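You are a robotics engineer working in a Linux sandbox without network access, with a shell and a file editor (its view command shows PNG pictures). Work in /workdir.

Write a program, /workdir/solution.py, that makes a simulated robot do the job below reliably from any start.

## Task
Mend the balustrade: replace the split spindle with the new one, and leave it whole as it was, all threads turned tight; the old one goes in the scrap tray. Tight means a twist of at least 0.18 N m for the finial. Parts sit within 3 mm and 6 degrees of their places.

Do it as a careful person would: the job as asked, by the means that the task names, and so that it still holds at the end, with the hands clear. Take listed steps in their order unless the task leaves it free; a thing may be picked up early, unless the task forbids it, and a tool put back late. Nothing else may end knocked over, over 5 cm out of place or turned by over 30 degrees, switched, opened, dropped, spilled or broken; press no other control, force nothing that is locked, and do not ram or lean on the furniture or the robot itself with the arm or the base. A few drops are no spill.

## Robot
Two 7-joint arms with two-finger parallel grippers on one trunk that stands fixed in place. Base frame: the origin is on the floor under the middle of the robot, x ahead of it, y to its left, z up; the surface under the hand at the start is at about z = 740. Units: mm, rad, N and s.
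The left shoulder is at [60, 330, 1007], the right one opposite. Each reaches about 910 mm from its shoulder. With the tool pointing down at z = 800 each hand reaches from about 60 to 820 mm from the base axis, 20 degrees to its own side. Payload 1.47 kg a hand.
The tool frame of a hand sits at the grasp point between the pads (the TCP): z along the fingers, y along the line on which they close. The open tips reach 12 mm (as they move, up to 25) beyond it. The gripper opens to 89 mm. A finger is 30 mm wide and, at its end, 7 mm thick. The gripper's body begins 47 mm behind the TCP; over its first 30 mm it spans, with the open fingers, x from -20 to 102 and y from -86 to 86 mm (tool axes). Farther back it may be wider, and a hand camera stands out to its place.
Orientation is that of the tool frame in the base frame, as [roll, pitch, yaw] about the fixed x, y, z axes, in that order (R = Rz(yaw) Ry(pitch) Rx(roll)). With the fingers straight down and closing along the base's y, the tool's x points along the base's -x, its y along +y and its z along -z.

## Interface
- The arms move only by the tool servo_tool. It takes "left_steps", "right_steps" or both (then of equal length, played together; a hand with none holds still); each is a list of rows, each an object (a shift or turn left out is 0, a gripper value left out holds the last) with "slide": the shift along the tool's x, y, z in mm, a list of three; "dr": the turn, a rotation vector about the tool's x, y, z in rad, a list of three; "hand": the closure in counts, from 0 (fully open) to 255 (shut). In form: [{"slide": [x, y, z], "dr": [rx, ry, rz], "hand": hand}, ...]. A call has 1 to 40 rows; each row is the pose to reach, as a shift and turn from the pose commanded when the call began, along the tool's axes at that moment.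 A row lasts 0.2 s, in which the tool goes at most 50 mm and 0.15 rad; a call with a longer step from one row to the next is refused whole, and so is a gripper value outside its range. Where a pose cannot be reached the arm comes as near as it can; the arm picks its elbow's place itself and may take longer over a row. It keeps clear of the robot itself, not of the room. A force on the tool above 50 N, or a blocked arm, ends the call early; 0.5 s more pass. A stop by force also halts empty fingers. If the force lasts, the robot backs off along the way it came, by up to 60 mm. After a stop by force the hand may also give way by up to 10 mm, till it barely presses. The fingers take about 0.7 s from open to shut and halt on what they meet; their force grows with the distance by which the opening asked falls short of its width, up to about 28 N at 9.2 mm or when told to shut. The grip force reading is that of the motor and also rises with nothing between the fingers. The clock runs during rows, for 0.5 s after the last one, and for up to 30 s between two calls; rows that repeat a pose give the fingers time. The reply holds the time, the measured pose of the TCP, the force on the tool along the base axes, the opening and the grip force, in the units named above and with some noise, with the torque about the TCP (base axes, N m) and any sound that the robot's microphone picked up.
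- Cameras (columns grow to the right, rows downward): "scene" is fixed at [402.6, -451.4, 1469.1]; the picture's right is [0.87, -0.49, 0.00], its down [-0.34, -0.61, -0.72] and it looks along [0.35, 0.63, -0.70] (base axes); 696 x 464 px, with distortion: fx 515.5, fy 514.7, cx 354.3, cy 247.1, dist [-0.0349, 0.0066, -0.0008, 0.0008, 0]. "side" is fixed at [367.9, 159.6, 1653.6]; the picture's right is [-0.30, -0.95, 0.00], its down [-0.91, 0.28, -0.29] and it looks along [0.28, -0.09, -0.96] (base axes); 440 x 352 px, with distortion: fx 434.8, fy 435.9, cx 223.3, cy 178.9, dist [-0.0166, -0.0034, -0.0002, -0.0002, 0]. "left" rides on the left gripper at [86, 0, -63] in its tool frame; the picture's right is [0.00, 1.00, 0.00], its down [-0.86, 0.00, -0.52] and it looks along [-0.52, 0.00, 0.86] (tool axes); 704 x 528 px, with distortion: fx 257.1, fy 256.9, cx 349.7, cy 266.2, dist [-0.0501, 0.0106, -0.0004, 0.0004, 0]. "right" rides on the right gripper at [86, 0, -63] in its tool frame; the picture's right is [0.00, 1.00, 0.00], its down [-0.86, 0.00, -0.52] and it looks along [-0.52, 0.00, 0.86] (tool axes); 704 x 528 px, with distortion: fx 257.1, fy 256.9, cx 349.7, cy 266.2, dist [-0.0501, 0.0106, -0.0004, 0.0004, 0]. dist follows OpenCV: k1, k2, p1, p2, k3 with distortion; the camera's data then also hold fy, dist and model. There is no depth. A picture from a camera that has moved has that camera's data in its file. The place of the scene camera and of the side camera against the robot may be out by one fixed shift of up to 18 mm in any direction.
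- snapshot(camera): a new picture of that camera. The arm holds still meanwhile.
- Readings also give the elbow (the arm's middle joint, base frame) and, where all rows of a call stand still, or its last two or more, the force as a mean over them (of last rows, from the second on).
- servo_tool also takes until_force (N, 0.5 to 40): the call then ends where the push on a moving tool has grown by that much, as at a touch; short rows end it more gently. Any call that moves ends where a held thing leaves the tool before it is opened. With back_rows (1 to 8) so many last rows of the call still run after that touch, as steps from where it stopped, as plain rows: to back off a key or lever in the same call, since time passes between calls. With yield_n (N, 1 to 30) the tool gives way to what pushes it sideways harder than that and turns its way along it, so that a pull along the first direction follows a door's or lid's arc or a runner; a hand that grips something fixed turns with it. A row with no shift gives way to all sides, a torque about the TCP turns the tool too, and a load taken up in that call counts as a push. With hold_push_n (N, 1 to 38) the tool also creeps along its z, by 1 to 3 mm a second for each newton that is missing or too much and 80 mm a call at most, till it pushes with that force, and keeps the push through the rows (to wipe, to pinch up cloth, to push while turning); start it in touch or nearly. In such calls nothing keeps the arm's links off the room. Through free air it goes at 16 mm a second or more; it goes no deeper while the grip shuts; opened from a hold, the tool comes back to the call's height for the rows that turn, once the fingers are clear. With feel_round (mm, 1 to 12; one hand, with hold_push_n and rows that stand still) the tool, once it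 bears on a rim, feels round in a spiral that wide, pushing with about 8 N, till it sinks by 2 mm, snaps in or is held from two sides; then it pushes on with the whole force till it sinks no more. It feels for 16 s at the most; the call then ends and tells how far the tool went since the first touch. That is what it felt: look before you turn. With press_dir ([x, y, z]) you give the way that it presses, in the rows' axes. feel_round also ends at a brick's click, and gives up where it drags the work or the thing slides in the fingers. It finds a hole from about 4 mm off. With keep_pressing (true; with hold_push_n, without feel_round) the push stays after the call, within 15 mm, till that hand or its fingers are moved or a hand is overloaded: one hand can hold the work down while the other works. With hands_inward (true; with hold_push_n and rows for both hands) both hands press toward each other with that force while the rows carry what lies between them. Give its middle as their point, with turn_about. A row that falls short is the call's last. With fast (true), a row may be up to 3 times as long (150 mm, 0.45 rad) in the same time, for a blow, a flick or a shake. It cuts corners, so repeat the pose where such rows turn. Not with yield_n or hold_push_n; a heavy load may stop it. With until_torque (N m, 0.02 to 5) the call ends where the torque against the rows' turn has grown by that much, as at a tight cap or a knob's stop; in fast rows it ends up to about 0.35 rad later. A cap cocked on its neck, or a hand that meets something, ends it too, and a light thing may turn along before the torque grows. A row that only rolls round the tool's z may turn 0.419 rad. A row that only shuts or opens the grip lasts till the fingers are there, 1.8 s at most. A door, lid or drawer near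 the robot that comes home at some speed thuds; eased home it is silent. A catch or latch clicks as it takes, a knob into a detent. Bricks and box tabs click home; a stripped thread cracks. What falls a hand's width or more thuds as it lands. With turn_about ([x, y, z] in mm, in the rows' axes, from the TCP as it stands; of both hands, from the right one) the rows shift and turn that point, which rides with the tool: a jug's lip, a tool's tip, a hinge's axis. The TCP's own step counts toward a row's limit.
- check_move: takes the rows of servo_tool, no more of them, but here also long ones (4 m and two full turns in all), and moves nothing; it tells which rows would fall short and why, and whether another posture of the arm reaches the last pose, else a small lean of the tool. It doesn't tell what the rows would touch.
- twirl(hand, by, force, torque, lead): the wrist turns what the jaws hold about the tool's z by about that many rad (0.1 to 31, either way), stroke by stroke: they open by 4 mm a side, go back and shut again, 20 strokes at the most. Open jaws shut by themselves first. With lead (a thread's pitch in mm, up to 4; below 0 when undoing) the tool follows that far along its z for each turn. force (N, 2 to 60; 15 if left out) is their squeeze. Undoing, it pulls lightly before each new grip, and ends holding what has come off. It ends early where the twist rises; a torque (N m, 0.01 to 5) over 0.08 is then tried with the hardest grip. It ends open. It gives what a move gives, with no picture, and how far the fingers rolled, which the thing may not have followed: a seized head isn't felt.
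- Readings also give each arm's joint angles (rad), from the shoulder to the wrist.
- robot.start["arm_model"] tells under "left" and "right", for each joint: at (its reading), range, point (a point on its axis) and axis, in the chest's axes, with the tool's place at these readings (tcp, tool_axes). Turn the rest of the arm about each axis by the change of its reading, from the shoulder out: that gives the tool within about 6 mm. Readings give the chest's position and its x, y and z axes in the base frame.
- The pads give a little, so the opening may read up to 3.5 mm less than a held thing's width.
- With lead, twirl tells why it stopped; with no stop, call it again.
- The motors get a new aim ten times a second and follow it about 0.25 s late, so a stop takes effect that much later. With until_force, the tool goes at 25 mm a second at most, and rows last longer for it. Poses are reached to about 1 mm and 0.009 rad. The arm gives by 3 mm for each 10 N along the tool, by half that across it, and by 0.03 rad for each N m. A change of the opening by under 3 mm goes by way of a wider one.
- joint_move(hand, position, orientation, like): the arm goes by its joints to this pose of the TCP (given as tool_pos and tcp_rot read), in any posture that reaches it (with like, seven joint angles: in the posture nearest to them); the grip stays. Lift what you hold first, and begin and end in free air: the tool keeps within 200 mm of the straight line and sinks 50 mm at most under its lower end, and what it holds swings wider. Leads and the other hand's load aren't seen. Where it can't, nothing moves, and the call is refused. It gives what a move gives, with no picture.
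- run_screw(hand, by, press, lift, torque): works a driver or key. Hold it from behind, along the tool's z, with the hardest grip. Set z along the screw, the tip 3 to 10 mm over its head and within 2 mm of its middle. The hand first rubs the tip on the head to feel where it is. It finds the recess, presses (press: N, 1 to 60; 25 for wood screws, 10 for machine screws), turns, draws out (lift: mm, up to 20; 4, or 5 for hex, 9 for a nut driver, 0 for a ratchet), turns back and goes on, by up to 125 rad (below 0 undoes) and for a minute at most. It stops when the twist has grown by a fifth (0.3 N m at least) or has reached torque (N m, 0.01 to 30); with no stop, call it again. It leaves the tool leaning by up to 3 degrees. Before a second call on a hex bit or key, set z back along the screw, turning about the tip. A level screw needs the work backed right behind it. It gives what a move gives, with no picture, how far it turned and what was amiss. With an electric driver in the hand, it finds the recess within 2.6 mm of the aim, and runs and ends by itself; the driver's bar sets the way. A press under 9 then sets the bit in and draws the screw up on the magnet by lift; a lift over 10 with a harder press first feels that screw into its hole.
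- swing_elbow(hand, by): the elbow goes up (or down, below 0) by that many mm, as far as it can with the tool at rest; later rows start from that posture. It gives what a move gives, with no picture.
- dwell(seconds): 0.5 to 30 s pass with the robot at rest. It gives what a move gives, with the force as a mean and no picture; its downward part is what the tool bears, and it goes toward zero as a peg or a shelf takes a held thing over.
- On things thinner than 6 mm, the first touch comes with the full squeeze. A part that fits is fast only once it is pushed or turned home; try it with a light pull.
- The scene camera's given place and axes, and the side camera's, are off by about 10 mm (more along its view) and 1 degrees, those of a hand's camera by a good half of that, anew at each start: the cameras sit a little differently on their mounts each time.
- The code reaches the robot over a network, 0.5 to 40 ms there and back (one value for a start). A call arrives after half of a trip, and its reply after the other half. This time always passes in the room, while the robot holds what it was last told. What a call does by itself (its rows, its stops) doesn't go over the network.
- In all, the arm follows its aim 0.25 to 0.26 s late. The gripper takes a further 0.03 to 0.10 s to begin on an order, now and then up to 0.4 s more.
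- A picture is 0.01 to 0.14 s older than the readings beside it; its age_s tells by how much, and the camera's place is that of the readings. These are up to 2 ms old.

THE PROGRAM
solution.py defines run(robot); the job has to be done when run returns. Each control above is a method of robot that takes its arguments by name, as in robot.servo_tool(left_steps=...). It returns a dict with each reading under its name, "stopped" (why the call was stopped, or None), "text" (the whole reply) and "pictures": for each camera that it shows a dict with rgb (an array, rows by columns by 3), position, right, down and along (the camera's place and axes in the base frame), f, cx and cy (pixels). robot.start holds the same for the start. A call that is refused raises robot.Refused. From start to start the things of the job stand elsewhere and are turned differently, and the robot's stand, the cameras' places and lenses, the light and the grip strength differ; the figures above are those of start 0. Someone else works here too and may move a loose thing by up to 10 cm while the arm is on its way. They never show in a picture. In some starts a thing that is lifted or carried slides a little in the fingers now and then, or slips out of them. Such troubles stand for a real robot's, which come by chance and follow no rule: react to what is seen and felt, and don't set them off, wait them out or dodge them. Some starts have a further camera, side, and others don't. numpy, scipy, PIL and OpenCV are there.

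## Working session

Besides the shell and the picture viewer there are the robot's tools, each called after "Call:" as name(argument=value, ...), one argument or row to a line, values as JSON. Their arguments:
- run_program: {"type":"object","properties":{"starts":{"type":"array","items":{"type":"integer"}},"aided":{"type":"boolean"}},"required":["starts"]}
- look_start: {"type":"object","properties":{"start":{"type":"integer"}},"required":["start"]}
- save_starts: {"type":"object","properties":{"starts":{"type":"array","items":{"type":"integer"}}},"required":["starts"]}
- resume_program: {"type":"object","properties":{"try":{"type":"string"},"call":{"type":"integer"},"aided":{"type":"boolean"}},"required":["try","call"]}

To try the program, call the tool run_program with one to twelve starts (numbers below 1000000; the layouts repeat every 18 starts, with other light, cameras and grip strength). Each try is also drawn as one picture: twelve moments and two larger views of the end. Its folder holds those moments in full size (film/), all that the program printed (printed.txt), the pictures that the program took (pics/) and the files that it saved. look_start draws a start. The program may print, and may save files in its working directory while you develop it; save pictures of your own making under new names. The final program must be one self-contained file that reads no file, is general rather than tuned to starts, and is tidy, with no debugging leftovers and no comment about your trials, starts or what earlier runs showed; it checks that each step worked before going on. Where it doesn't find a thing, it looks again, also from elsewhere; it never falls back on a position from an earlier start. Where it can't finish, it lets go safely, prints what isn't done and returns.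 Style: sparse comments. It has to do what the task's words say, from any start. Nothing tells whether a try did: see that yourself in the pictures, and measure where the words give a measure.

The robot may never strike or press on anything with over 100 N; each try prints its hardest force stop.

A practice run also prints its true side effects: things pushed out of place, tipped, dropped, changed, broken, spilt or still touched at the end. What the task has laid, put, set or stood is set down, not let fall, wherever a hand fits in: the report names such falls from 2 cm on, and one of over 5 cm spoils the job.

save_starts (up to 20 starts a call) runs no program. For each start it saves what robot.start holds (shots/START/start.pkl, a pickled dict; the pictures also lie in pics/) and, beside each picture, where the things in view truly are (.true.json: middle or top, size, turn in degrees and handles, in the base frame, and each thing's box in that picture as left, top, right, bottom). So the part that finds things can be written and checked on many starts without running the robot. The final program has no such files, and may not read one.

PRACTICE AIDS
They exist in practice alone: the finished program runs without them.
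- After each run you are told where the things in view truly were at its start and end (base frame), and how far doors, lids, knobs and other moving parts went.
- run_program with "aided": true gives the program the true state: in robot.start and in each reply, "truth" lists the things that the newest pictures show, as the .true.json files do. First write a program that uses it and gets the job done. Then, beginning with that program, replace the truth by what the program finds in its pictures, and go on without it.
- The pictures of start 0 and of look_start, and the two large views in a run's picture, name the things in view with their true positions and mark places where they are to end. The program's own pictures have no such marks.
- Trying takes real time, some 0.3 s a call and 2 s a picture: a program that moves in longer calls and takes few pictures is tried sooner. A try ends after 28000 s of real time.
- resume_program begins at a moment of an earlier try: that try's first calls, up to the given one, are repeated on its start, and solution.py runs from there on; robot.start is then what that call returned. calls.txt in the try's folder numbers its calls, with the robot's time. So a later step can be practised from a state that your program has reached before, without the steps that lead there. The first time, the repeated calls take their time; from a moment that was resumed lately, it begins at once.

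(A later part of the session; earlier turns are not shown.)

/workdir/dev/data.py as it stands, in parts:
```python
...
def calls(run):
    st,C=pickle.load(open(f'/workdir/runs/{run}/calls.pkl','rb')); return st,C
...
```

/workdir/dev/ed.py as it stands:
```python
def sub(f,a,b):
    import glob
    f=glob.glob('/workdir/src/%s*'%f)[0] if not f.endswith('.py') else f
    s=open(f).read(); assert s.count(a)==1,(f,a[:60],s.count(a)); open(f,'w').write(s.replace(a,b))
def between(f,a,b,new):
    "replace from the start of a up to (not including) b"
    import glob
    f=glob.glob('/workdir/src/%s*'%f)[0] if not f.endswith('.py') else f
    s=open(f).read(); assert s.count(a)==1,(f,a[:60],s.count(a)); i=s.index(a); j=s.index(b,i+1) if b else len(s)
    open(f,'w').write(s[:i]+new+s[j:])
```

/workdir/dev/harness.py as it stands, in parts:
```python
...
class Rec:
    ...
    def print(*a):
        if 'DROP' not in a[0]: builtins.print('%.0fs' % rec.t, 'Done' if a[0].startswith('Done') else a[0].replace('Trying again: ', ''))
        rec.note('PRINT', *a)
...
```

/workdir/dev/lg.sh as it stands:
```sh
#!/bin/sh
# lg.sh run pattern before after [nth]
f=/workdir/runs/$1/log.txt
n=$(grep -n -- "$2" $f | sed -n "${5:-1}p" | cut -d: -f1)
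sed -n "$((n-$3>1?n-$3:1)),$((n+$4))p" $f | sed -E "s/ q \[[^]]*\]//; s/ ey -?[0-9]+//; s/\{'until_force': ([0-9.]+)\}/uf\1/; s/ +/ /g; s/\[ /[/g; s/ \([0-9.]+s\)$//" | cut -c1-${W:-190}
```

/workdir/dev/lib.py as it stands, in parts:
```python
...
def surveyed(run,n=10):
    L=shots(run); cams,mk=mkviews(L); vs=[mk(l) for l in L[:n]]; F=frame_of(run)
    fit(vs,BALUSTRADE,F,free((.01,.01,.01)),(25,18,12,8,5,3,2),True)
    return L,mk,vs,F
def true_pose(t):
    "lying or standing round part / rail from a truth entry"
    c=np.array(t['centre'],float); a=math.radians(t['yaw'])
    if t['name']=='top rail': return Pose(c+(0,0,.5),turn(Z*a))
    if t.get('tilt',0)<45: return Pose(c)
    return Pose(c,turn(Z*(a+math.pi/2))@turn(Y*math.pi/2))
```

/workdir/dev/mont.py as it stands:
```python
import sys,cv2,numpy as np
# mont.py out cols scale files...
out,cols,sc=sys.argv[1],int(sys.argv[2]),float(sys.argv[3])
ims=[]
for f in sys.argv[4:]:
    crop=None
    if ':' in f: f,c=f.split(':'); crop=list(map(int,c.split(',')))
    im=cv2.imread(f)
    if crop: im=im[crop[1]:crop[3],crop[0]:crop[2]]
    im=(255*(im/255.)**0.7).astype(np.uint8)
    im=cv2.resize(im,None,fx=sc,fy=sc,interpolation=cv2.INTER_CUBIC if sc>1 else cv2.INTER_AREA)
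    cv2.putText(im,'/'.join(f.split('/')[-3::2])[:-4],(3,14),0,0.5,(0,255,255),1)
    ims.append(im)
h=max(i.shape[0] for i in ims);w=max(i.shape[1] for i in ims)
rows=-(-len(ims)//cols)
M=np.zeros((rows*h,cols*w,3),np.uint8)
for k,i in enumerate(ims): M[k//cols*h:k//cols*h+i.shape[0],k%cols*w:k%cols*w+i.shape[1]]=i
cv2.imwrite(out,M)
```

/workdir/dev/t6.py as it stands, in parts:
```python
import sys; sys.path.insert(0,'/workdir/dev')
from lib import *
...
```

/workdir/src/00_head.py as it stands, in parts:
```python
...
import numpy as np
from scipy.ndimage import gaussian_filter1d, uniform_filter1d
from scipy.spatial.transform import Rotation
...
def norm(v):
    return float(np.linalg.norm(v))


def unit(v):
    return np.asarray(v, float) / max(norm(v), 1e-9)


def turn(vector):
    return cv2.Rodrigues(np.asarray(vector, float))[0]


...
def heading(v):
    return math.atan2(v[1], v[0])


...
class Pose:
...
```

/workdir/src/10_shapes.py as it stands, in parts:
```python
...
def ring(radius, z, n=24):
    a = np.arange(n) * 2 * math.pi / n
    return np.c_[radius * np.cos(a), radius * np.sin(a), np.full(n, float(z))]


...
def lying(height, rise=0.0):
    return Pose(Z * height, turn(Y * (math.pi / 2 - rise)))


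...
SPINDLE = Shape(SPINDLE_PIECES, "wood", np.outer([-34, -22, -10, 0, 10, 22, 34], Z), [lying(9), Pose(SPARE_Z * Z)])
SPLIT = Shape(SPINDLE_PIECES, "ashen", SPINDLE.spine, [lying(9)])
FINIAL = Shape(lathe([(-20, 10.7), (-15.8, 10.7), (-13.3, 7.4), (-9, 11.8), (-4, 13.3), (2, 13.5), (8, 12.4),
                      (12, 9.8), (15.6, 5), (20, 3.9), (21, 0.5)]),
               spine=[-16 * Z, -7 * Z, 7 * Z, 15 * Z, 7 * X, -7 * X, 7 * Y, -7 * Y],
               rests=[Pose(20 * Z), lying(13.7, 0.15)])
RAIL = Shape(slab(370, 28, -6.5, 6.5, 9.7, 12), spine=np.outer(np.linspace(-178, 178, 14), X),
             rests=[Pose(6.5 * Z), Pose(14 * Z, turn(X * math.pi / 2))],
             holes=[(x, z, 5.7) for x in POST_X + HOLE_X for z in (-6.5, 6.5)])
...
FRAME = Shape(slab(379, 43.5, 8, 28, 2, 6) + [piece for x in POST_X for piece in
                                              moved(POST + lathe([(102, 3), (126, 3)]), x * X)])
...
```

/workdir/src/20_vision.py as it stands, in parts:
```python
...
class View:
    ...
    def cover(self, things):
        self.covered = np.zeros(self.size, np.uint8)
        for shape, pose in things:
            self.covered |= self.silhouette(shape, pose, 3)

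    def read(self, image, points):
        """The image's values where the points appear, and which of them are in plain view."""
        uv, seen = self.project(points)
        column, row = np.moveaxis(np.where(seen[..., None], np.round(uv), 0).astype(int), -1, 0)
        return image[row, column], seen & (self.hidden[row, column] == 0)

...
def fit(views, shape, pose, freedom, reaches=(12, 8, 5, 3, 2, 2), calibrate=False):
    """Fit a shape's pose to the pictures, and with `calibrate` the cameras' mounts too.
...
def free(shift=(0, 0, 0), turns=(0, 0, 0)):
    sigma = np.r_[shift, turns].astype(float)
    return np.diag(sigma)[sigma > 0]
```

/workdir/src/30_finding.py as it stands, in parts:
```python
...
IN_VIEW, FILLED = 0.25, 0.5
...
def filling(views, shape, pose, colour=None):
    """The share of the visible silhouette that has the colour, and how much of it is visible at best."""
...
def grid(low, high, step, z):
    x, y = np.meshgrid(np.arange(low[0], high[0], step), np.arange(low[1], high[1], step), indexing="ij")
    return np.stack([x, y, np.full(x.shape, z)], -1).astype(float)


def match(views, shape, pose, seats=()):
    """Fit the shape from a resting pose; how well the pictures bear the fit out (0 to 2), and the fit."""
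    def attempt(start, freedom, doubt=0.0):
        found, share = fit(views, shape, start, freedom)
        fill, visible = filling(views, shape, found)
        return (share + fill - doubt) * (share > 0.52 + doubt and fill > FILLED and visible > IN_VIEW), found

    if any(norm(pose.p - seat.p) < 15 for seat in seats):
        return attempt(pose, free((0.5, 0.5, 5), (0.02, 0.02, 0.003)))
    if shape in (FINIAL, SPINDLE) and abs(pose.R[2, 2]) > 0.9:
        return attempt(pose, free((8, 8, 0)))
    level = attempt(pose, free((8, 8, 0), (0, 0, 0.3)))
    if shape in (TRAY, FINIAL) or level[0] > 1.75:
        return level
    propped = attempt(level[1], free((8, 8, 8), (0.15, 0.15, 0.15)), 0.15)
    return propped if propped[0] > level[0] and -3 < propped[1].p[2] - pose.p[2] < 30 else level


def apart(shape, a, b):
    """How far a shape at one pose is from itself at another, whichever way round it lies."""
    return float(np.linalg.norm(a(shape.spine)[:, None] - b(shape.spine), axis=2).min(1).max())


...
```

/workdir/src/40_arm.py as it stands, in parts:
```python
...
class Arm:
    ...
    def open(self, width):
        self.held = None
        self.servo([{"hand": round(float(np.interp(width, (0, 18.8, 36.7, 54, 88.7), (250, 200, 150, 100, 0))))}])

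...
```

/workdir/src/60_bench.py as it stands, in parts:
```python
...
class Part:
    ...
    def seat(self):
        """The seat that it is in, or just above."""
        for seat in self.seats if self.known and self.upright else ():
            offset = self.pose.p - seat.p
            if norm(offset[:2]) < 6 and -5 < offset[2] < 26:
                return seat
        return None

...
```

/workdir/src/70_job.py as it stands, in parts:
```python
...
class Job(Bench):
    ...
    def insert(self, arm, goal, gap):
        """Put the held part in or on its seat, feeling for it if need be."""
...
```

Call:
run_program(
  starts=[0,6,9,10,11,14],
  aided=true,
)

```text
start 0: the program ran to its end; ended at 1138 s after 687 calls; force stops 0; side effects: none; picture: runs/016_start0/film.png
truly, at the start (base frame, mm): spindle middle [610.0, 200.0, 805.0], turned -90.0 degrees; spindle middle [610.0, 145.0, 805.0], turned -90.0 degrees; spindle middle [610.0, 90.0, 805.0], turned -90.0 degrees; spindle middle [570.0, -172.0, 793.0], turned -90.0 degrees; spindle middle [610.0, -20.0, 805.0], turned -90.0 degrees; top rail middle [610.0, 90.0, 848.0], turned -90.0 degrees; finial middle [610.0, 255.0, 875.0], turned -90.0 degrees; finial middle [610.0, -75.0, 875.0], turned -90.0 degrees; split spindle middle [610.0, 35.0, 805.0], turned -90.0 degrees; scrap tray top [698.0, 80.0, 744.0], turned 4.0 degrees
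truly, at the end (base frame, mm): spindle middle [610.0, 200.0, 805.0], turned -90.0 degrees; spindle middle [610.0, 145.0, 805.0], turned -90.0 degrees; spindle middle [610.0, 90.0, 805.0], turned -90.0 degrees; spindle middle [570.0, -172.0, 793.0], turned -90.0 degrees; spindle middle [610.0, -20.0, 805.0], turned -90.0 degrees; top rail middle [370.0, 89.0, 746.0], turned -90.0 degrees; finial middle [469.0, 230.0, 760.0], turned -71.0 degrees; finial middle [471.0, -50.0, 760.0], turned -61.0 degrees; split spindle middle [683.0, 23.0, 762.0], turned 110.0 degrees; scrap tray top [697.0, 76.0, 744.0], turned 5.0 degrees; copper cup pull middle [630.0, -290.0, 752.0], turned 0.0 degrees; copper cup pull middle [630.0, -365.0, 752.0], turned 0.0 degrees
507s the left arm was held up on its way.
547s the left arm was held up on its way.
573s the left arm was held up on its way.
593s the left arm was held up on its way.
636s the left arm was held up on its way.
657s the left arm was held up on its way.
719s the left arm was held up on its way.
786s the left arm was held up on its way.
865s the left arm was held up on its way.
940s the left arm was held up on its way.
944s the left arm was held up on its way.
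947s the left arm was held up on its way.
951s the left arm was held up on its way.
1002s the left arm was held up on its way.
1126s the left arm was held up on its way.
1138s Stopped: too many steps failed. Not done: split spindle in the tray; five sound spindles in place; rail on; both finials on and tightened.

start 6: the program ran to its end; ended at 744 s after 539 calls; force stops 0; side effects: none; picture: runs/016_start6/film.png
truly, at the start (base frame, mm): spindle middle [610.0, 200.0, 805.0], turned -90.0 degrees; spindle middle [610.0, 145.0, 805.0], turned -90.0 degrees; spindle middle [610.0, 90.0, 805.0], turned -90.0 degrees; spindle middle [570.0, -172.0, 793.0], turned -90.0 degrees; spindle middle [610.0, -20.0, 805.0], turned -90.0 degrees; top rail middle [610.0, 90.0, 848.0], turned -90.0 degrees; finial middle [610.0, 255.0, 875.0], turned -90.0 degrees; finial middle [610.0, -75.0, 875.0], turned -90.0 degrees; split spindle middle [610.0, 35.0, 805.0], turned -90.0 degrees; scrap tray top [726.0, -173.0, 744.0], turned -74.0 degrees; copper cup pull middle [630.0, -290.0, 752.0], turned 0.0 degrees; copper cup pull middle [630.0, -365.0, 752.0], turned 0.0 degrees; leaflet middle [802.0, 212.0, 873.0], turned -84.0 degrees; scrap tray middle [726.0, -173.0, 751.0], turned -74.0 degrees
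truly, at the end (base frame, mm): spindle middle [610.0, 200.0, 805.0], turned -90.0 degrees; spindle middle [610.0, 145.0, 805.0], turned -90.0 degrees; spindle middle [610.0, 90.0, 805.0], turned -90.0 degrees; spindle middle [610.0, -20.0, 805.0], turned -169.0 degrees; spindle middle [649.0, -77.0, 764.0], turned -139.0 degrees; top rail middle [519.0, 92.0, 746.0], turned -91.0 degrees; finial middle [470.0, 230.0, 760.0], turned -77.0 degrees; finial middle [471.0, -51.0, 760.0], turned -67.0 degrees; split spindle middle [649.0, 34.0, 765.0], turned -88.0 degrees; scrap tray top [726.0, -173.0, 744.0], turned -74.0 degrees; copper cup pull middle [630.0, -290.0, 752.0], turned 0.0 degrees; copper cup pull middle [630.0, -365.0, 752.0], turned 0.0 degrees; scrap tray middle [726.0, -173.0, 751.0], turned -74.0 degrees
297s the rail left the fingers.
432s the split spindle was not found.
496s the new spindle left the fingers.
744s Stopped: there is no way to take hold of the new spindle. Not done: split spindle in the tray; five sound spindles in place; rail on; both finials on and tightened.

start 9: the program ran to its end; ended at 864 s after 511 calls; force stops 0; side effects: none; picture: runs/016_start9/film.png
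truly, at the start (base frame, mm): spindle middle [610.0, 200.0, 805.0], turned -90.0 degrees; spindle middle [610.0, 145.0, 805.0], turned -90.0 degrees; spindle middle [610.0, 90.0, 805.0], turned -90.0 degrees; spindle middle [570.0, -172.0, 793.0], turned -90.0 degrees; spindle middle [610.0, -20.0, 805.0], turned -90.0 degrees; top rail middle [610.0, 90.0, 848.0], turned -90.0 degrees; finial middle [610.0, 255.0, 875.0], turned -90.0 degrees; finial middle [610.0, -75.0, 875.0], turned -90.0 degrees; split spindle middle [610.0, 35.0, 805.0], turned -90.0 degrees; scrap tray top [420.0, -14.0, 744.0], turned 29.0 degrees; scrap tray middle [420.0, -14.0, 751.0], turned 29.0 degrees
truly, at the end (base frame, mm): spindle middle [610.0, 200.0, 805.0], turned -90.0 degrees; spindle middle [610.0, 145.0, 805.0], turned -90.0 degrees; spindle middle [610.0, 90.0, 805.0], turned -90.0 degrees; spindle middle [611.0, 35.0, 805.0], turned -60.0 degrees; spindle middle [610.0, -20.0, 805.0], turned -90.0 degrees; top rail middle [610.0, 90.0, 848.0], turned -90.0 degrees; finial middle [610.0, 255.0, 875.0], turned -70.0 degrees; finial middle [610.0, -75.0, 875.0], turned 176.0 degrees; split spindle middle [413.0, -14.0, 753.0], turned 179.0 degrees; scrap tray top [419.0, -14.0, 744.0], turned 29.0 degrees; copper cup pull middle [630.0, -290.0, 752.0], turned 0.0 degrees; scrap tray middle [419.0, -14.0, 751.0], turned 29.0 degrees; copper cup pull middle [630.0, -365.0, 752.0], turned 0.0 degrees
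864s Done

start 10: the program ran to its end; ended at 428 s after 351 calls; force stops 0; side effects: none; picture: runs/016_start10/film.png
truly, at the start (base frame, mm): spindle middle [660.0, 250.0, 805.0], turned -90.0 degrees; spindle middle [660.0, 195.0, 805.0], turned -90.0 degrees; spindle middle [660.0, 140.0, 805.0], turned -90.0 degrees; spindle middle [620.0, -122.0, 793.0], turned -90.0 degrees; spindle middle [660.0, 30.0, 805.0], turned -90.0 degrees; top rail middle [660.0, 140.0, 848.0], turned -90.0 degrees; finial middle [660.0, 305.0, 875.0], turned -90.0 degrees; finial middle [660.0, -25.0, 875.0], turned -90.0 degrees; split spindle middle [660.0, 85.0, 805.0], turned -90.0 degrees; scrap tray top [749.0, -120.0, 744.0], turned -86.0 degrees
truly, at the end (base frame, mm): spindle middle [660.0, 250.0, 805.0], turned -90.0 degrees; spindle middle [660.0, 195.0, 805.0], turned -90.0 degrees; spindle middle [660.0, 140.0, 805.0], turned -90.0 degrees; spindle middle [620.0, -122.0, 793.0], turned -90.0 degrees; spindle middle [660.0, 30.0, 805.0], turned -90.0 degrees; top rail middle [660.0, 140.0, 848.0], turned -90.0 degrees; finial middle [622.0, 290.0, 780.0], turned -22.0 degrees; finial middle [660.0, -25.0, 875.0], turned -90.0 degrees; split spindle middle [660.0, 85.0, 805.0], turned -90.0 degrees; scrap tray top [749.0, -120.0, 744.0], turned -86.0 degrees; copper cup pull middle [680.0, -240.0, 752.0], turned 0.0 degrees; copper cup pull middle [680.0, -315.0, 752.0], turned 0.0 degrees
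317s the right arm was held up on its way.
320s the right arm was held up on its way.
323s the right arm was held up on its way.
326s the right arm was held up on its way.
328s the right arm was held up on its way.
331s the right arm was held up on its way.
334s the right arm was held up on its way.
336s the right arm was held up on its way.
340s the right arm was held up on its way.
342s the right arm was held up on its way.
345s the right arm was held up on its way.
347s the right arm was held up on its way.
350s the right arm was held up on its way.
352s the right arm was held up on its way.
355s the right arm was held up on its way.
357s the right arm was held up on its way.
360s the right arm was held up on its way.
363s the right arm was held up on its way.
365s the right arm was held up on its way.
368s the right arm was held up on its way.
370s the right arm was held up on its way.
373s the right arm was held up on its way.
376s the right arm was held up on its way.
378s the right arm was held up on its way.
381s the right arm was held up on its way.
383s the right arm was held up on its way.
386s the right arm was held up on its way.
388s the right arm was held up on its way.
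391s the right arm was held up on its way.
394s the right arm was held up on its way.
396s the right arm was held up on its way.
399s the right arm was held up on its way.
401s the right arm was held up on its way.
404s the right arm was held up on its way.
406s the right arm was held up on its way.
409s the right arm was held up on its way.
412s the right arm was held up on its way.
414s the right arm was held up on its way.
417s the right arm was held up on its way.
428s Stopped: too many steps failed. Not done: split spindle in the tray; five sound spindles in place; both finials on and tightened.

start 11: the program ran to its end; ended at 423 s after 244 calls; force stops 0; side effects: none; picture: runs/016_start11/film.png
truly, at the start (base frame, mm): spindle middle [610.0, 200.0, 805.0], turned -90.0 degrees; spindle middle [610.0, 145.0, 805.0], turned -90.0 degrees; spindle middle [610.0, 90.0, 805.0], turned -90.0 degrees; spindle middle [570.0, -172.0, 793.0], turned -90.0 degrees; spindle middle [610.0, -20.0, 805.0], turned -90.0 degrees; top rail middle [610.0, 90.0, 848.0], turned -90.0 degrees; finial middle [610.0, 255.0, 875.0], turned -90.0 degrees; finial middle [610.0, -75.0, 875.0], turned -90.0 degrees; split spindle middle [610.0, 35.0, 805.0], turned -90.0 degrees; scrap tray top [479.0, 50.0, 744.0], turned -135.0 degrees; scrap tray middle [479.0, 50.0, 751.0], turned -135.0 degrees
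truly, at the end (base frame, mm): spindle middle [610.0, 200.0, 805.0], turned -90.0 degrees; spindle middle [610.0, 145.0, 805.0], turned -90.0 degrees; spindle middle [610.0, 90.0, 805.0], turned -90.0 degrees; spindle middle [657.0, 21.0, 749.0], turned -177.0 degrees; spindle middle [610.0, -20.0, 805.0], turned -90.0 degrees; top rail middle [559.0, 91.0, 768.0], turned -88.0 degrees; finial middle [522.0, 239.0, 760.0], turned -44.0 degrees; finial middle [449.0, -110.0, 760.0], turned -67.0 degrees; split spindle middle [479.0, 56.0, 753.0], turned 72.0 degrees; scrap tray top [479.0, 50.0, 744.0], turned -135.0 degrees; scrap tray middle [479.0, 50.0, 751.0], turned -135.0 degrees; copper cup pull middle [630.0, -290.0, 752.0], turned 0.0 degrees; copper cup pull middle [630.0, -365.0, 752.0], turned 0.0 degrees
423s Stopped: there is no way to take hold of the new spindle. Not done: five sound spindles in place; rail on; both finials on and tightened.

start 14: the program ran to its end; ended at 538 s after 345 calls; force stops 0; side effects: none; picture: runs/016_start14/film.png
truly, at the start (base frame, mm): spindle middle [610.0, 200.0, 805.0], turned -90.0 degrees; spindle middle [610.0, 145.0, 805.0], turned -90.0 degrees; spindle middle [610.0, 90.0, 805.0], turned -90.0 degrees; spindle middle [570.0, -172.0, 793.0], turned -90.0 degrees; spindle middle [610.0, -20.0, 805.0], turned -90.0 degrees; top rail middle [610.0, 90.0, 848.0], turned -90.0 degrees; finial middle [610.0, 255.0, 875.0], turned -90.0 degrees; finial middle [610.0, -75.0, 875.0], turned -90.0 degrees; split spindle middle [610.0, 35.0, 805.0], turned -90.0 degrees; scrap tray top [407.0, 58.0, 744.0], turned 14.0 degrees; scrap tray middle [407.0, 58.0, 751.0], turned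 14.0 degrees; copper cup pull middle [630.0, -290.0, 752.0], turned 0.0 degrees; copper cup pull middle [630.0, -365.0, 752.0], turned 0.0 degrees
truly, at the end (base frame, mm): spindle middle [610.0, 200.0, 805.0], turned -90.0 degrees; spindle middle [610.0, 145.0, 805.0], turned -90.0 degrees; spindle middle [610.0, 90.0, 805.0], turned -90.0 degrees; spindle middle [598.0, -112.0, 749.0], turned -117.0 degrees; spindle middle [610.0, -20.0, 805.0], turned -90.0 degrees; top rail middle [280.0, 79.0, 746.0], turned -90.0 degrees; finial middle [468.0, 231.0, 760.0], turned -76.0 degrees; finial middle [575.0, -126.0, 755.0], turned 14.0 degrees; split spindle middle [563.0, 35.0, 764.0], turned -101.0 degrees; scrap tray top [407.0, 58.0, 744.0], turned 14.0 degrees; scrap tray middle [407.0, 58.0, 751.0], turned 14.0 degrees; copper cup pull middle [630.0, -290.0, 752.0], turned 0.0 degrees; copper cup pull middle [630.0, -365.0, 752.0], turned 0.0 degrees; leaflet middle [793.0, 227.0, 873.0], turned -104.0 degrees
504s the split spindle was not found.
538s Stopped: there is no way to take hold of the new spindle. Not done: split spindle in the tray; five sound spindles in place; rail on; both finials on and tightened.
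```

```bash
cd /workdir; for r in 0 6 10 11 14; do echo "== $r"; grep -B1 "left the fingers" runs/016_start$r/log.txt | grep '^#' | cut -c1-90; grep "^DROP" runs/016_start$r/log.txt | cut -c1-50; done; grep -m1 -B1 "held up" runs/016_start0/log.txt | cut -c1-290; grep -m1 -B2 "held up" runs/016_start10/log.txt | cut -c1-290; python3 dev/mont.py v/a.png 3 1.1 $(for r in 0 6 10 11 14; do echo runs/016_start$r/film/$(ls runs/016_start$r/film | sed -n 12p):120,150,480,464; done)
```

```text
== 0
DROP split spindle [521.3  18.1 831. ] ax[ 20 -69 
DROP split spindle [691.1  42.2 789.4] ax[-17 -92 
== 6
#167 297s l follow<travel<set_down<park  [609.5  89.8 915.8] f [0.3 0.  0.3] tz -0.01 w 0.
#373 496s r follow<travel<travel<insert  [425.9 -28.8 816.5] f [-0.4  0.4 -0.9] tz -0.02 w
DROP rail [561.9  91.3 889.4] ax[  0   0 100] yaw 
DROP new spindle [ 569.  -170.4  834.9] ax[  0   0
DROP new spindle [574.6  35.2 828.5] ax[23  0 97] 
== 10
DROP finial [621.7 290.1 905.5] ax[  0   0 100] ya
== 11
DROP finial [521.4 238.3 835.7] ax[  0   0 100] ya
DROP rail [559.   90.1 890.8] ax[  0  -1 100] yaw 
DROP new spindle [ 575.7 -137.9  871.2] ax[  0   0
== 14
DROP finial [567.2 -78.3 903.1] ax[  0   0 100] ya
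DROP split spindle [570.2  33.9 827.7] ax[22  0 98
DROP new spindle [ 577.6 -133.5  876.1] ax[  0   0
#312 507s l follow<travel<travel<find  [692.7 -12.  843.1] f [-1.   0.4 -0.5] tz -0.01 w 1.5 q [-0.1  0.1  1.5  1.3] ey 188 left hand out of reach, approached as far as the arm can: row 9 (row 9: the arm is stretched; short by 6.0 mm 
PRINT Trying again: the left arm was held up on its way.
LOC finial glimpse [634.3 297.1 753.9] ax[-76 -63  15] yaw -140 [0, 0, 63, 55] ERR [ 12.3   7.1 -26.1] true yaw -22.0 tilt 0 (0.2s)
#155 317s r follow<travel<travel<find  [510.3 189.  848.7] f [-1.  -0.4 -0.1] tz 0.02 w 1.3 q [0.  0.  1.2 0.2] ey -130 right hand out of reach, approached as far as the arm can: row 15 (row 15: the arm would meet the other arm; s
PRINT Trying again: the right arm was held up on its way.
```

View /workdir/v/a.png

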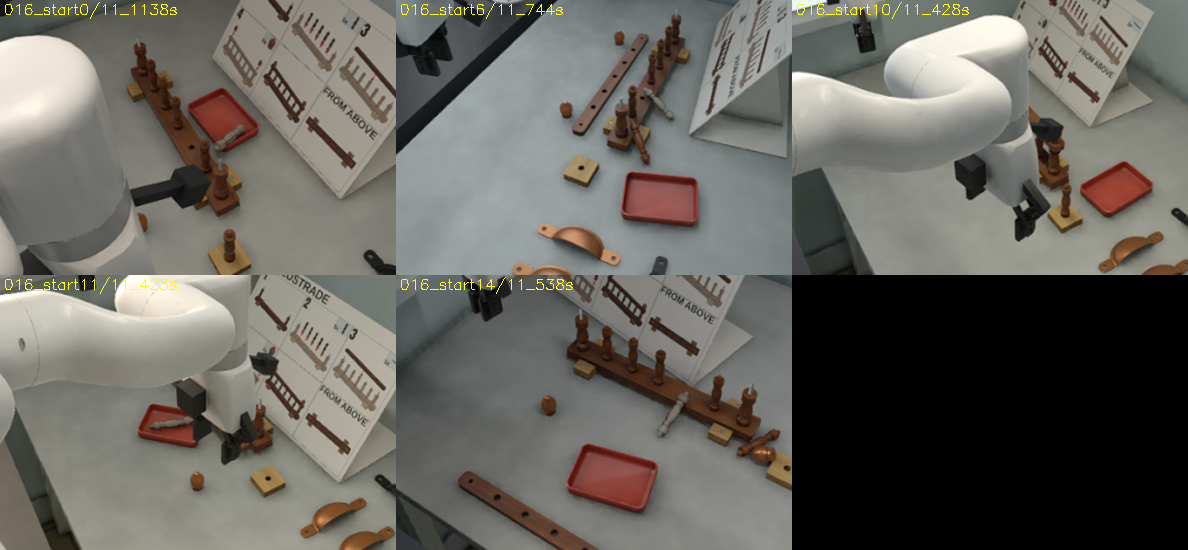

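```bash
cd /workdir
python3 - <<'E'
import sys; sys.path.insert(0,'dev')
from ed import *
between('30','def match(','def apart','''def lumps(views, shape, table):
    """Clouds of points, about as big as the shape, that have its colour in nearly all the pictures."""
    cells = grid((240, -450), (900, 500), 5, table)[:, :, None] + np.arange(4, 160, 5)[:, None] * Z
    hits, misses = np.zeros((2,) + cells.shape[:3])
    for view in views[::-1]:
        alive = misses < 2
        value, seen = view.read(cv2.GaussianBlur(view.maps[shape.colour], (0, 0), 2.0), cells[alive])
        hits[alive] += seen & (value > 0.6)
        misses[alive] += seen & (value <= 0.6)
    labels, count = label(hits - 3 * misses >= 2 + 99 * (misses > 1), np.ones((3, 3, 3)))
    bulk = np.bincount(labels.ravel()) * 5 ** 3 / np.prod(np.ptp(shape.corners, axis=0))
    return [cells[labels == k] for k in range(1, count + 1) if 0.12 < bulk[k] < 4]


def attitudes(shape, cloud):
    """Poses at which the shape would fill a cloud of points, which may lack one end."""
    middle = cloud.mean(0)
    if shape is FINIAL:
        return [Pose(middle)] + [Pose(middle, turn(Z * heading(way)) @ FINIAL.rests[1].R) for way in ring(1, 0, 6)]
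    axis = np.linalg.svd((cloud - middle) * (1, 1, 0.3), full_matrices=False)[2][0]
    axis = unit(axis / (1, 1, 0.3))
    along = (cloud - middle) @ axis
    shifts = {round(shift / 8) * 8 for shift in (0, along.min() + shape.length / 2, along.max() - shape.length / 2)}
    lie = turn(Z * heading(axis)) @ turn(-Y * math.asin(axis[2]))
    turns = [turn(X * roll) for roll in (0, -0.7, 0.7, math.pi / 2)] if shape is RAIL else [lying(0).R]
    return [Pose(middle + shift * axis, lie @ R) for shift in shifts for R in turns]


def match(views, shape, pose, seats=(), loose=False):
    """Fit the shape from a pose; how well the pictures bear the fit out (0 to 2), and the fit."""
    if loose:
        freedom = free((8, 8, 8), (0.2, 0.2, 0.2))
    elif any(norm(pose.p - seat.p) < 15 for seat in seats):
        freedom = free((0.5, 0.5, 5), (0.02, 0.02, 0.003))
    else:
        standing = shape in (FINIAL, SPINDLE) and abs(pose.R[2, 2]) > 0.9
        freedom = free((8, 8, 0), (0, 0, 0 if standing else 0.3))
    pose, share = fit(views, shape, pose, freedom)
    fill, visible = filling(views, shape, pose)
    return (share + fill) * (share > 0.52 and fill > FILLED and visible > IN_VIEW), pose


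''')
sub('00','gaussian_filter1d, uniform','gaussian_filter1d, label, uniform')
E
cat >> dev/lib.py <<'E'
SH={'spindle':SPINDLE,'split spindle':SPLIT,'finial':FINIAL,'top rail':RAIL}
def loglines(run): return open(f'/workdir/runs/{run}/log.txt').read().split('\n')
def after(run,L,pat,nth=0):
    lines=loglines(run); i=[i for i,l in enumerate(lines) if l.startswith(pat)][nth]
    n=next(int(l.split()[0][1:]) for l in lines[i:] if l.startswith('#'))
    return [l for l in L if l['i']>n]
def truths(ls):
    T=[]
    for l in ls[::-1]:
        for t in l['truth'] or []:
            if t['name'] in SH and not any(o['name']==t['name'] and (norm(np.subtract(o['centre'],t['centre']))<15 or t['name'] in('top rail','split spindle')) for o in T): T.append(t)
    return T
E
cat > dev/t7.py <<'E'
import sys,time; sys.path.insert(0,'/workdir/dev')
from lib import *
for run,pat,nth,name,near in (('016_start0','DROP split',1,'split spindle',(683,23,762)),('016_start10','DROP fin',0,'finial',(622,290,780)),('016_start11','DROP rail',0,'top rail',(559,91,768)),('016_start14','DROP split',0,'split spindle',(563,35,764))):
    L,mk,vs,F=surveyed(run); ls=after(run,L,pat,nth)[:8]; T=truths(ls[1:])
    me=min((t for t in T if t['name']==name),key=lambda t:norm(np.subtract(t['centre'],near)))
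    known=[(FRAME,F)]+[(SH[t['name']],true_pose(t)) for t in T if t is not me]
    V=[mk(l) for l in ls]; sh=SH[name]
    for v in V: v.cover(known)
    print(run,me['centre'],me['yaw'],me['tilt'])
    for n in (2,3,4,6,8):
        t0=time.time(); C=lumps(V[:n],sh,740); t1=time.time()
        C=sorted(C,key=lambda c:norm(c.mean(0)-near))[:4]
        R=[max((match(V[:n],sh,p,loose=True) for p in attitudes(sh,c)),key=lambda r:r[0]) for c in C]
        print('  ',n,'%.1f+%.1fs'%(t1-t0,time.time()-t1),[len(c) for c in C],[round(float(r[0]),2) for r in R],*((C[0].mean(0)-me['centre'],R[0][1].p-me['centre'],R[0][1].R[:,2]) if R else ()))
E
python3 dev/t7.py
```

```text
016_start0 [680.0, 32.0, 763.0] -32.0 106
   2 0.2+0.1s [484] [0.0] [-5.25 12.25 17.58] [-8.25 11.6   9.8 ] [0.31 0.85 0.43]
   3 0.3+0.1s [193] [1.68] [-9.72  2.09 -4.08] [-10.84   4.73  -0.3 ] [ 0.33  0.91 -0.25]
   4 0.3+0.3s [379, 117] [1.65, 0.0] [-17.78   3.04  15.05] [-10.79   4.7    0.08] [ 0.33  0.91 -0.25]
   6 0.4+0.6s [194, 860, 117] [1.31, 0.0, 0.0] [-12.11  -2.72  -0.47] [-10.75   4.69  -0.03] [ 0.33  0.91 -0.25]
   8 0.6+0.9s [86, 777, 117] [0.0, 0.0, 0.0] [-17.15 -16.88   3.67] [-18.75 -18.28   7.86] [ 0.38  0.81 -0.45]
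016_start10 [622.0, 290.0, 780.0] -22.0 0
   2 0.2+0.6s [259, 268, 38, 101] [1.78, 0.0, 0.0, 0.0] [-0.78  4.75 14.1 ] [2.71 2.38 5.7 ] [-0.06 -0.04  1.  ]
   3 0.2+0.8s [78, 251, 38, 101] [1.82, 0.0, 0.0, 0.0] [-4.82  1.41 -1.96] [0.31 0.48 0.22] [-0.   -0.01  1.  ]
   4 0.3+1.0s [75, 251, 38, 101] [1.82, 0.0, 0.0, 0.0] [-4.67  1.53 -2.33] [0.32 0.52 0.39] [ 0.01 -0.01  1.  ]
   6 0.3+1.3s [194, 66, 38, 101] [1.81, 0.0, 0.0, 0.0] [ 1.61  0.21 -6.  ] [0.37 0.42 0.1 ] [ 0.   -0.01  1.  ]
   8 0.4+1.9s [176, 665, 272, 507] [1.79, 0.0, 0.0, 0.0] [ 1.15 -0.48 -4.69] [0.35 0.42 0.12] [0. 0. 1.]
016_start11 [560.0, 90.0, 768.0] -88.0 6
   2 0.2+0.6s [2392, 943] [0.0, 0.0] [158.35 -96.29  27.69] [159.61 -99.33  27.33] [ 0.66 -0.05  0.75]
   3 0.2+1.1s [2072, 929] [0.0, 0.0] [168.58 -97.27  17.41] [171.15 -91.03  19.42] [0.54 0.18 0.82]
   4 0.3+2.3s [3061, 1183, 911] [1.64, 0.0, 0.0] [ 1.28 19.27  8.65] [-1.63 55.18  0.43] [0.06 0.01 1.  ]
   6 0.4+4.6s [2875, 764, 882, 150] [1.56, 0.0, 0.0, 0.0] [ 1.37 21.17  9.46] [-0.2  22.13  1.47] [ 0.05 -0.    1.  ]
   8 0.8+7.2s [3318, 759, 882, 150] [1.79, 0.0, 0.0, 0.0] [ 5.09 -3.19 12.81] [ 0.62  0.33 -0.25] [0.07 0.   1.  ]
016_start14 [563.0, 35.0, 764.0] -100.0 64
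   2 0.2+0.2s [561, 372] [1.47, 0.0] [ 2.45  0.64 29.83] [-8.75  1.33  9.31] [ 0.6  -0.03  0.8 ]
   3 0.3+0.3s [430, 372] [1.35, 0.0] [ 4.67  0.44 31.3 ] [-8.1   1.11 10.38] [ 0.6  -0.02  0.8 ]
   4 0.4+0.7s [258, 52, 372, 598] [1.82, 0.0, 0.0, 0.0] [ 0.49 -1.34  5.66] [ 2.65 -1.57  0.24] [ 0.9  -0.09  0.43]
   6 0.5+0.8s [259, 62, 74, 598] [1.81, 0.0, 0.0, 0.0] [-1.32 -0.93 -0.06] [ 2.53 -1.5   0.1 ] [ 0.9  -0.09  0.43]
   8 0.5+0.3s [275, 598] [1.74, 0.0] [ 0.71 -1.05  3.33] [ 2.35 -1.63 -0.16] [ 0.9  -0.09  0.43]
```

```bash
cd /workdir && W=165 dev/lg.sh 016_start6 "STEP scrap" 0 30 | grep -v "snapshot\|check_move\|settle<\|withdraw"
```

```text
STEP scrap split spindle
GRASP None
STEP park split spindle
```

```bash
cd /workdir && W=175 dev/lg.sh 016_start6 "STEP scrap" 1 2; W=165 dev/lg.sh 016_start6 "STEP park split" 0 75 | grep -v "snapshot\|check_move\|settle<\|withdraw" | head -24; echo; W=165 dev/lg.sh 016_start6 "DROP new" 0 50 3 | grep -v "snapshot\|check_move\|settle<\|withdraw\|follow<travel<find" | head -20;  grep -h "check_move" runs/01[456]_*/log.txt | grep short | sed -E 's/.*check_move (.).*\(row [0-9]+: ([^;]*);.*/\1 \2/' | sort | uniq -c
```

```text
LOC rail OK [523.1 92.5 745.3] ax[9 0 100] yaw 91 [0, 93, 94, 86] ERR [1.1 -0.5 -0.7] true yaw -90.0 tilt 180
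STEP scrap split spindle
#190 check_move r reaches<choose_grasp<fetch<scrap right hand would fall short: row 10, 11, 12, 13, 14, 15, 16, 17, 18, 19, 20, 21, 22, 23, 24, 25, 26, 27, 28, 29, 30 (row 10:
#191 check_move r reaches<choose_grasp<fetch<scrap right hand would fall short: row 10, 11, 12, 13, 14, 15, 16, 17, 18, 19, 20, 21, 22, 23, 24, 25, 26, 27, 28 (row 10: the arm
STEP park split spindle
GRASP None
STEP drag split spindle
#221 325s l open<drag<park<scrap [441. 92.6 937.7] f [-0.5 -0.2 1.1] tz 0.0 w 2.4 
#222 328s l follow<travel<travel<hover [600.8 36.6 899.1] f [0.5 -0.4 -0.1] tz 0.0 w 2.4 
#223 330s l follow<drag<park<scrap uf4 [601.2 38.5 882.2] f [0.4 0. -0.1] tz -0.01 w 2.4 
#225 332s l follow<rise<drag<park uf2 [601.3 37.6 875.4] f [0.4 0. 0.9] tz -0.02 w 2.4 stopped in row 8 (left hand): the force on the tool changed by as much as was 
#226 337s l follow<drag<park<scrap {'hold_push_n': 3} [651.3 24.4 864.1] f [-0.3 0.4 0.7] tz -0.01 w 2.4 
#227 338s l follow<rise<drag<park [652.3 25. 904.1] f [0.4 0.2 -0.3] tz 0.03 w 2.4 
STEP find split spindle
LOC split spindle unsure [635.5 28.3 805.2] ax[0 0 100] yaw 90 [] ERR [-13.5 -5.7 40.2] true yaw -87.0 tilt 118
#229 341s l follow<travel<travel<find [556. 27.2 913.6] f [-1.1 0.9 0.1] tz 0.02 w 2.4 
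LOC split spindle glimpse [652. 44.9 749.2] ax[-82 57 0] yaw 145 [0, 0, 67, 66] ERR [3. 10.9 -15.8] true yaw -87.0 tilt 118
#231 345s l follow<travel<travel<find [570.6 45.6 860. ] f [0. 0.1 -0.4] tz 0.0 w 2.4 
LOC split spindle glimpse [647.8 37.8 749.2] ax[-94 34 0] yaw 160 [0, 0, 74, 73] ERR [-1.2 3.8 -15.8] true yaw -87.0 tilt 118
#233 347s l follow<travel<travel<find [568.3 118. 880.4] f [0.6 0.3 0.1] tz -0.02 w 2.4 
LOC split spindle glimpse [647.1 30.4 749.2] ax[-99 13 0] yaw 172 [0, 0, 74, 71] ERR [-1.9 -3.6 -15.8] true yaw -87.0 tilt 118
#235 349s l follow<travel<travel<find [566.3 32.1 856.5] f [0.4 0.3 0. ] tz -0.01 w 2.4 
LOC split spindle glimpse [646.1 40.4 749.2] ax[-92 38 0] yaw 157 [0, 0, 72, 72] ERR [-2.9 6.4 -15.8] true yaw -87.0 tilt 118
#237 351s l follow<travel<travel<find [564.8 119. 859.9] f [0.7 -0.1 0.4] tz -0.02 w 2.4 
LOC split spindle glimpse [639.7 28.8 749.2] ax[-100 7 0] yaw 176 [8, 8, 70, 66] ERR [-9.3 -5.2 -15.8] true yaw -87.0 tilt 118
#239 353s l follow<travel<travel<find [561. 26.9 858.6] f [-0.2 -0.2 -0.5] tz -0.02 w 2.4 
LOC split spindle glimpse [649.1 40.5 749.2] ax[-90 43 0] yaw 154 [0, 0, 69, 66] ERR [0.1 6.5 -15.8] true yaw -87.0 tilt 118
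#241 355s l follow<travel<travel<find [570. 121.7 859.3] f [0.8 -0.9 0.1] tz 0.01 w 2.4 

DROP new spindle [574.6 35.2 828.5] ax[23 0 97] yaw -0
#391 524s r open<travel<insert<replace [554.5 35.2 839.4] f [-0.1 0.6 -0.3] tz 0.01 w 30.6 
PRINT Trying again: DROP new spindle.
#392 524s r open<recover [554.5 35.2 839.4] f [0.2 0.2 0.3] tz -0.02 w 42.9 
#393 525s r follow<travel<travel<recover [554.5 35.2 839.4] f [-0.8 -0.5 -0.2] tz 0.01 w 42.9 
STEP find spindle
LOC spindle glimpse [557.4 18.9 747.6] ax[-92 39 -5] yaw -12 [0, 0, 71, 71] ERR [-14.6 12.9 -17.4] true yaw 80.0 tilt 62
#396 533s r follow<travel<travel<find [476.6 -61.5 854.3] f [0.6 0.3 0.2] tz -0.02 w 42.9 
LOC spindle glimpse [574.4 5.6 758. ] ax[-88 48 -6] yaw -60 [0, 36, 78, 58] ERR [2.4 -0.4 -7. ] true yaw 80.0 tilt 62
#398 537s r follow<travel<travel<find [493.7 -74. 865.7] f [0. 0.4 -0.8] tz -0.01 w 42.9 
LOC spindle OK [574.6 6.6 758. ] ax[-89 44 -6] yaw -58 [0, 98, 89, 84] ERR [2.6 0.6 -7. ] true yaw 80.0 tilt 62
STEP find new spindle
LOC new spindle glimpse [675.4 -95.4 747.5] ax[-42 90 9] yaw 115 [0, 0, 71, 53] ERR [26.4 -18.4 -16.5] true yaw -140.0 tilt 116
#401 540s r follow<travel<travel<find [596.3 -95.2 911.1] f [0.3 -1.1 -0.8] tz 0.0 w 42.9 
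LOC new spindle glimpse [648.4 -73.6 749.2] ax[-66 75 0] yaw 131 [0, 0, 70, 68] ERR [-0.6 3.4 -14.8] true yaw -140.0 tilt 116
#403 544s r follow<travel<travel<find [567.8 -154.4 857.7] f [0.1 0.3 0. ] tz 0.01 w 42.9 
LOC new spindle glimpse [648.1 -74.9 758.1] ax[-64 75 18] yaw 139 [0, 0, 79, 66] ERR [-0.9 2.1 -5.9] true yaw -140.0 tilt 116
#405 547s r follow<travel<travel<find [568.2 -154.1 865.8] f [0.3 0.5 -0.1] tz -0.03 w 42.9 
LOC new spindle OK [650.4 -72.6 758.1] ax[-54 83 18] yaw 131 [0, 0, 84, 83] ERR [1.4 4.4 -5.9] true yaw -140.0 tilt 116
STEP replace spindle
      1 #204 check_move r reaches<choose_grasp<fetch<scrap right hand would fall short: row 10, 11, 12, 13, 14, 15, 16, 17, 18, 19, 20, 21, 22, 23, 24, 25, 26, 27, 28, 29, 30, 31 (row 10: the arm would meet the other ar
      1 #215 check_move r reaches<choose_grasp<fetch<park right hand would fall short: row 7, 8, 9, 10, 11, 12, 13, 14, 15, 16, 17, 18, 19, 20, 21, 22, 23, 24, 25, 26, 27, 28, 29, 30, 31, 32 (row 7: the arm would meet 
      1 #216 check_move r reaches<choose_grasp<fetch<park right hand would fall short: row 10, 11, 12, 13, 14, 15, 16, 17, 18, 19, 20, 21, 22, 23, 24, 25, 26, 27, 28, 29, 30, 31, 32, 33, 34, 35, 36, 37 (row 10: the arm
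      1 #217 check_move r reaches<choose_grasp<fetch<park right hand would fall short: row 7, 8, 9, 10, 11, 12, 13, 14, 15, 16, 17, 18, 19, 20, 21, 22, 23, 24, 25, 26, 27, 28, 29, 30, 31, 32, 33 (row 7: the arm would m
      1 #231 check_move l reaches<choose_grasp<fetch<scrap left hand would fall short: row 10, 11, 12, 13, 14, 15, 16, 17, 18, 19, 20, 21, 22, 23, 24, 25, 26, 27, 28, 29, 30, 31, 32, 33 (row 10: the arm would meet the o
      1 #232 check_move l reaches<choose_grasp<fetch<replace left hand would fall short: row 5, 6, 7, 8, 9, 10, 11, 12, 13, 14, 15, 16, 17, 18, 19, 20, 21, 22, 23, 24, 25, 26, 27, 28, 29 (row 5: the arm would meet the oth
      1 #232 check_move l reaches<choose_grasp<fetch<scrap left hand would fall short: row 10, 11, 12, 13, 14, 15, 16, 17, 18, 19, 20, 21, 22, 23, 24, 25, 26, 27, 28, 29, 30, 31, 32, 33 (row 10: the arm would meet the o
      1 #235 check_move l reaches<choose_grasp<fetch<scrap left hand would fall short: row 9, 10, 11, 12, 13, 14, 15, 16, 17, 18, 19, 20, 21, 22, 23, 24, 25, 26, 27, 28, 29, 30, 31, 32 (row 9: the arm would meet the oth
      1 #236 check_move l reaches<choose_grasp<fetch<scrap left hand would fall short: row 9, 10, 11, 12, 13, 14, 15, 16, 17, 18, 19, 20, 21, 22, 23, 24, 25, 26, 27, 28, 29, 30, 31, 32 (row 9: the arm would meet the oth
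      1 #237 check_move l reaches<choose_grasp<fetch<scrap left hand would fall short: row 9, 10, 11, 12, 13, 14, 15, 16, 17, 18, 19, 20, 21, 22, 23, 24, 25, 26, 27, 28, 29, 30, 31, 32, 33 (row 9: the arm would meet the
      1 #238 check_move l reaches<choose_grasp<fetch<scrap left hand would fall short: row 9, 10, 11, 12, 13, 14, 15, 16, 17, 18, 19, 20, 21, 22, 23, 24, 25, 26, 27, 28, 29, 30, 31, 32, 33 (row 9: the arm would meet the
      1 #247 check_move l reaches<choose_grasp<fetch<replace left hand would fall short: row 6, 7, 8, 9, 10, 11, 12, 13, 14, 15, 16, 17, 18, 19, 20, 21, 22, 23, 24, 25, 26, 27, 28, 29, 30, 31, 32, 33, 34, 35 (row 6: the a
    119 l the arm would meet the other arm
    140 r the arm would meet the other arm
```

```bash
cd /workdir && python3 - <<'E'
import sys; sys.path.insert(0,'/workdir/dev')
from data import *
st,C=calls('016_start0'); print(C[311][2]['text'])
st,C=calls('016_start10'); print(C[154][2]['text'])
st,C=calls('016_start6'); last=None
for i,(n,kw,r) in enumerate(C):
    if n=='snapshot':
        s=[tuple(map(int,t['centre']))+(t['tilt'],) for t in r['truth'] if t['name']=='spindle' and t['centre'][1]<20 and t['centre'][0]>590]
        if s and s!=last: print(i+1,s); last=s
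E
grep -A45 "STEP drag" runs/016_start11/log.txt | grep "drag<\|LOC\|STEP\|GRASP" | sed -E "s/ q \[[^]]*\]//; s/ +/ /g" | cut -c1-150 | head;  grep -c "STEP drag" runs/016_start*/log.txt
```

```text
left hand out of reach, approached as far as the arm can: row 9 (row 9: the arm is stretched; short by 6.0 mm and 0.07 rad)
right hand out of reach, approached as far as the arm can: row 15 (row 15: the arm would meet the other arm; short by 5.0 mm and 0.157 rad)
7 [(610, -20, 805, 0)]
394 [(649, -77, 764, 116)]
499 [(611, -19, 841, 4), (649, -77, 764, 116)]
508 [(610, -20, 805, 0), (649, -77, 764, 116)]
STEP drag new spindle
runs/016_start0/log.txt:32
runs/016_start10/log.txt:0
runs/016_start11/log.txt:1
runs/016_start14/log.txt:4
runs/016_start6/log.txt:11
runs/016_start9/log.txt:1
```

```bash
cd /workdir && grep -n "^def \|^class " src/30_finding.py && W=200 dev/lg.sh 016_start6 "^#391" 22 0 | grep -v "check_move" | tail -16; python3 - <<'E'
import sys; sys.path.insert(0,'/workdir/dev')
from data import *
st,C=calls('016_start6')
for i,(n,kw,r) in enumerate(C):
    if n=='snapshot' and 360<i<400:
        print(i+1,[tuple(map(int,t['centre']))+(t['tilt'],) for t in r['truth'] if 'spindle' in t['name'] and t['centre'][1]<60])
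E
```

```text
6:def guesses(views, shape, spots, count):
39:def filling(views, shape, pose, colour=None):
51:def grid(low, high, step, z):
56:def lumps(views, shape, table):
70:def attitudes(shape, cloud):
84:def match(views, shape, pose, seats=(), loose=False):
98:def apart(shape, a, b):
103:def find_balustrade(views):
LOC new spindle OK [410.9 -49.8 749.2] ax[88 47 0] yaw 28 [0, 0, 97, 97]
STEP replace new spindle
GRASP right hold [-9. 0. 21.] pick [405.6 -52.6 771.3] ax[55 29 -78] yaw 28 tw 3.4 place [587.9 35.1 811.2] ax[78 0 -62] yaw -180 tw 0.8 open 39
#381 502s r open<fetch<replace [410.5 -49.6 857.1] f [0. 0. 0.] tz 0.03 w 38.6 
#382 507s r follow<travel<travel<fetch [406.6 -51.7 806.9] f [-0.5 0.5 0.1] tz 0.01 w 38.6 
#383 snapshot r look<look<sees<fetch 
LOC new spindle OK [410.4 -50. 749.2] ax[88 47 0] yaw 28 [99, 0, 99, 29]
#384 508s r follow<settle<fetch<replace [405.1 -52.5 807. ] f [-0.3 -0.6 0.7] tz 0.03 w 38.6 
#385 510s r follow<fetch<replace uf5 [405.1 -52.9 774.8] f [-0.4 0. 0.2] tz -0.02 w 38.6 
#386 511s r follow<settle<fetch<replace [405.1 -53. 773. ] f [-0.3 0.4 -0.2] tz 0.03 w 38.6 
#387 512s r follow<settle<fetch<replace [405.4 -53.4 771.5] f [0.5 0.1 -0.6] tz 0.0 w 38.6 
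#388 513s r shut<grip<fetch<replace [404.9 -53.7 771.6] f [-0.3 -0.6 -1. ] tz 0.0 w 16.8 
#389 514s r follow<rise<fetch<replace uf12 [404.7 -53.5 785.7] f [-0.3 0.3 -0.6] tz 0.02 w 16.8 
#390 522s r follow<travel<insert<replace [554.5 35.2 839.4] f [-0.6 0.2 0.6] tz -0.02 w 16.8 
DROP new spindle [574.6 35.2 828.5] ax[23 0 97] yaw -0
#391 524s r open<travel<insert<replace [554.5 35.2 839.4] f [-0.1 0.6 -0.3] tz 0.01 w 30.6 
362 []
366 []
376 []
377 []
379 []
383 []
394 [(572, 6, 765, 62), (649, -77, 764, 116), (649, 34, 765, 118)]
395 [(572, 6, 765, 62), (649, -77, 764, 116), (649, 34, 765, 118)]
397 [(572, 6, 765, 62), (649, -77, 764, 116), (649, 34, 765, 118)]
399 [(572, 6, 765, 62), (649, -77, 764, 116), (649, 34, 765, 118)]
400 [(572, 6, 765, 62), (649, -77, 764, 116), (649, 34, 765, 118)]
```

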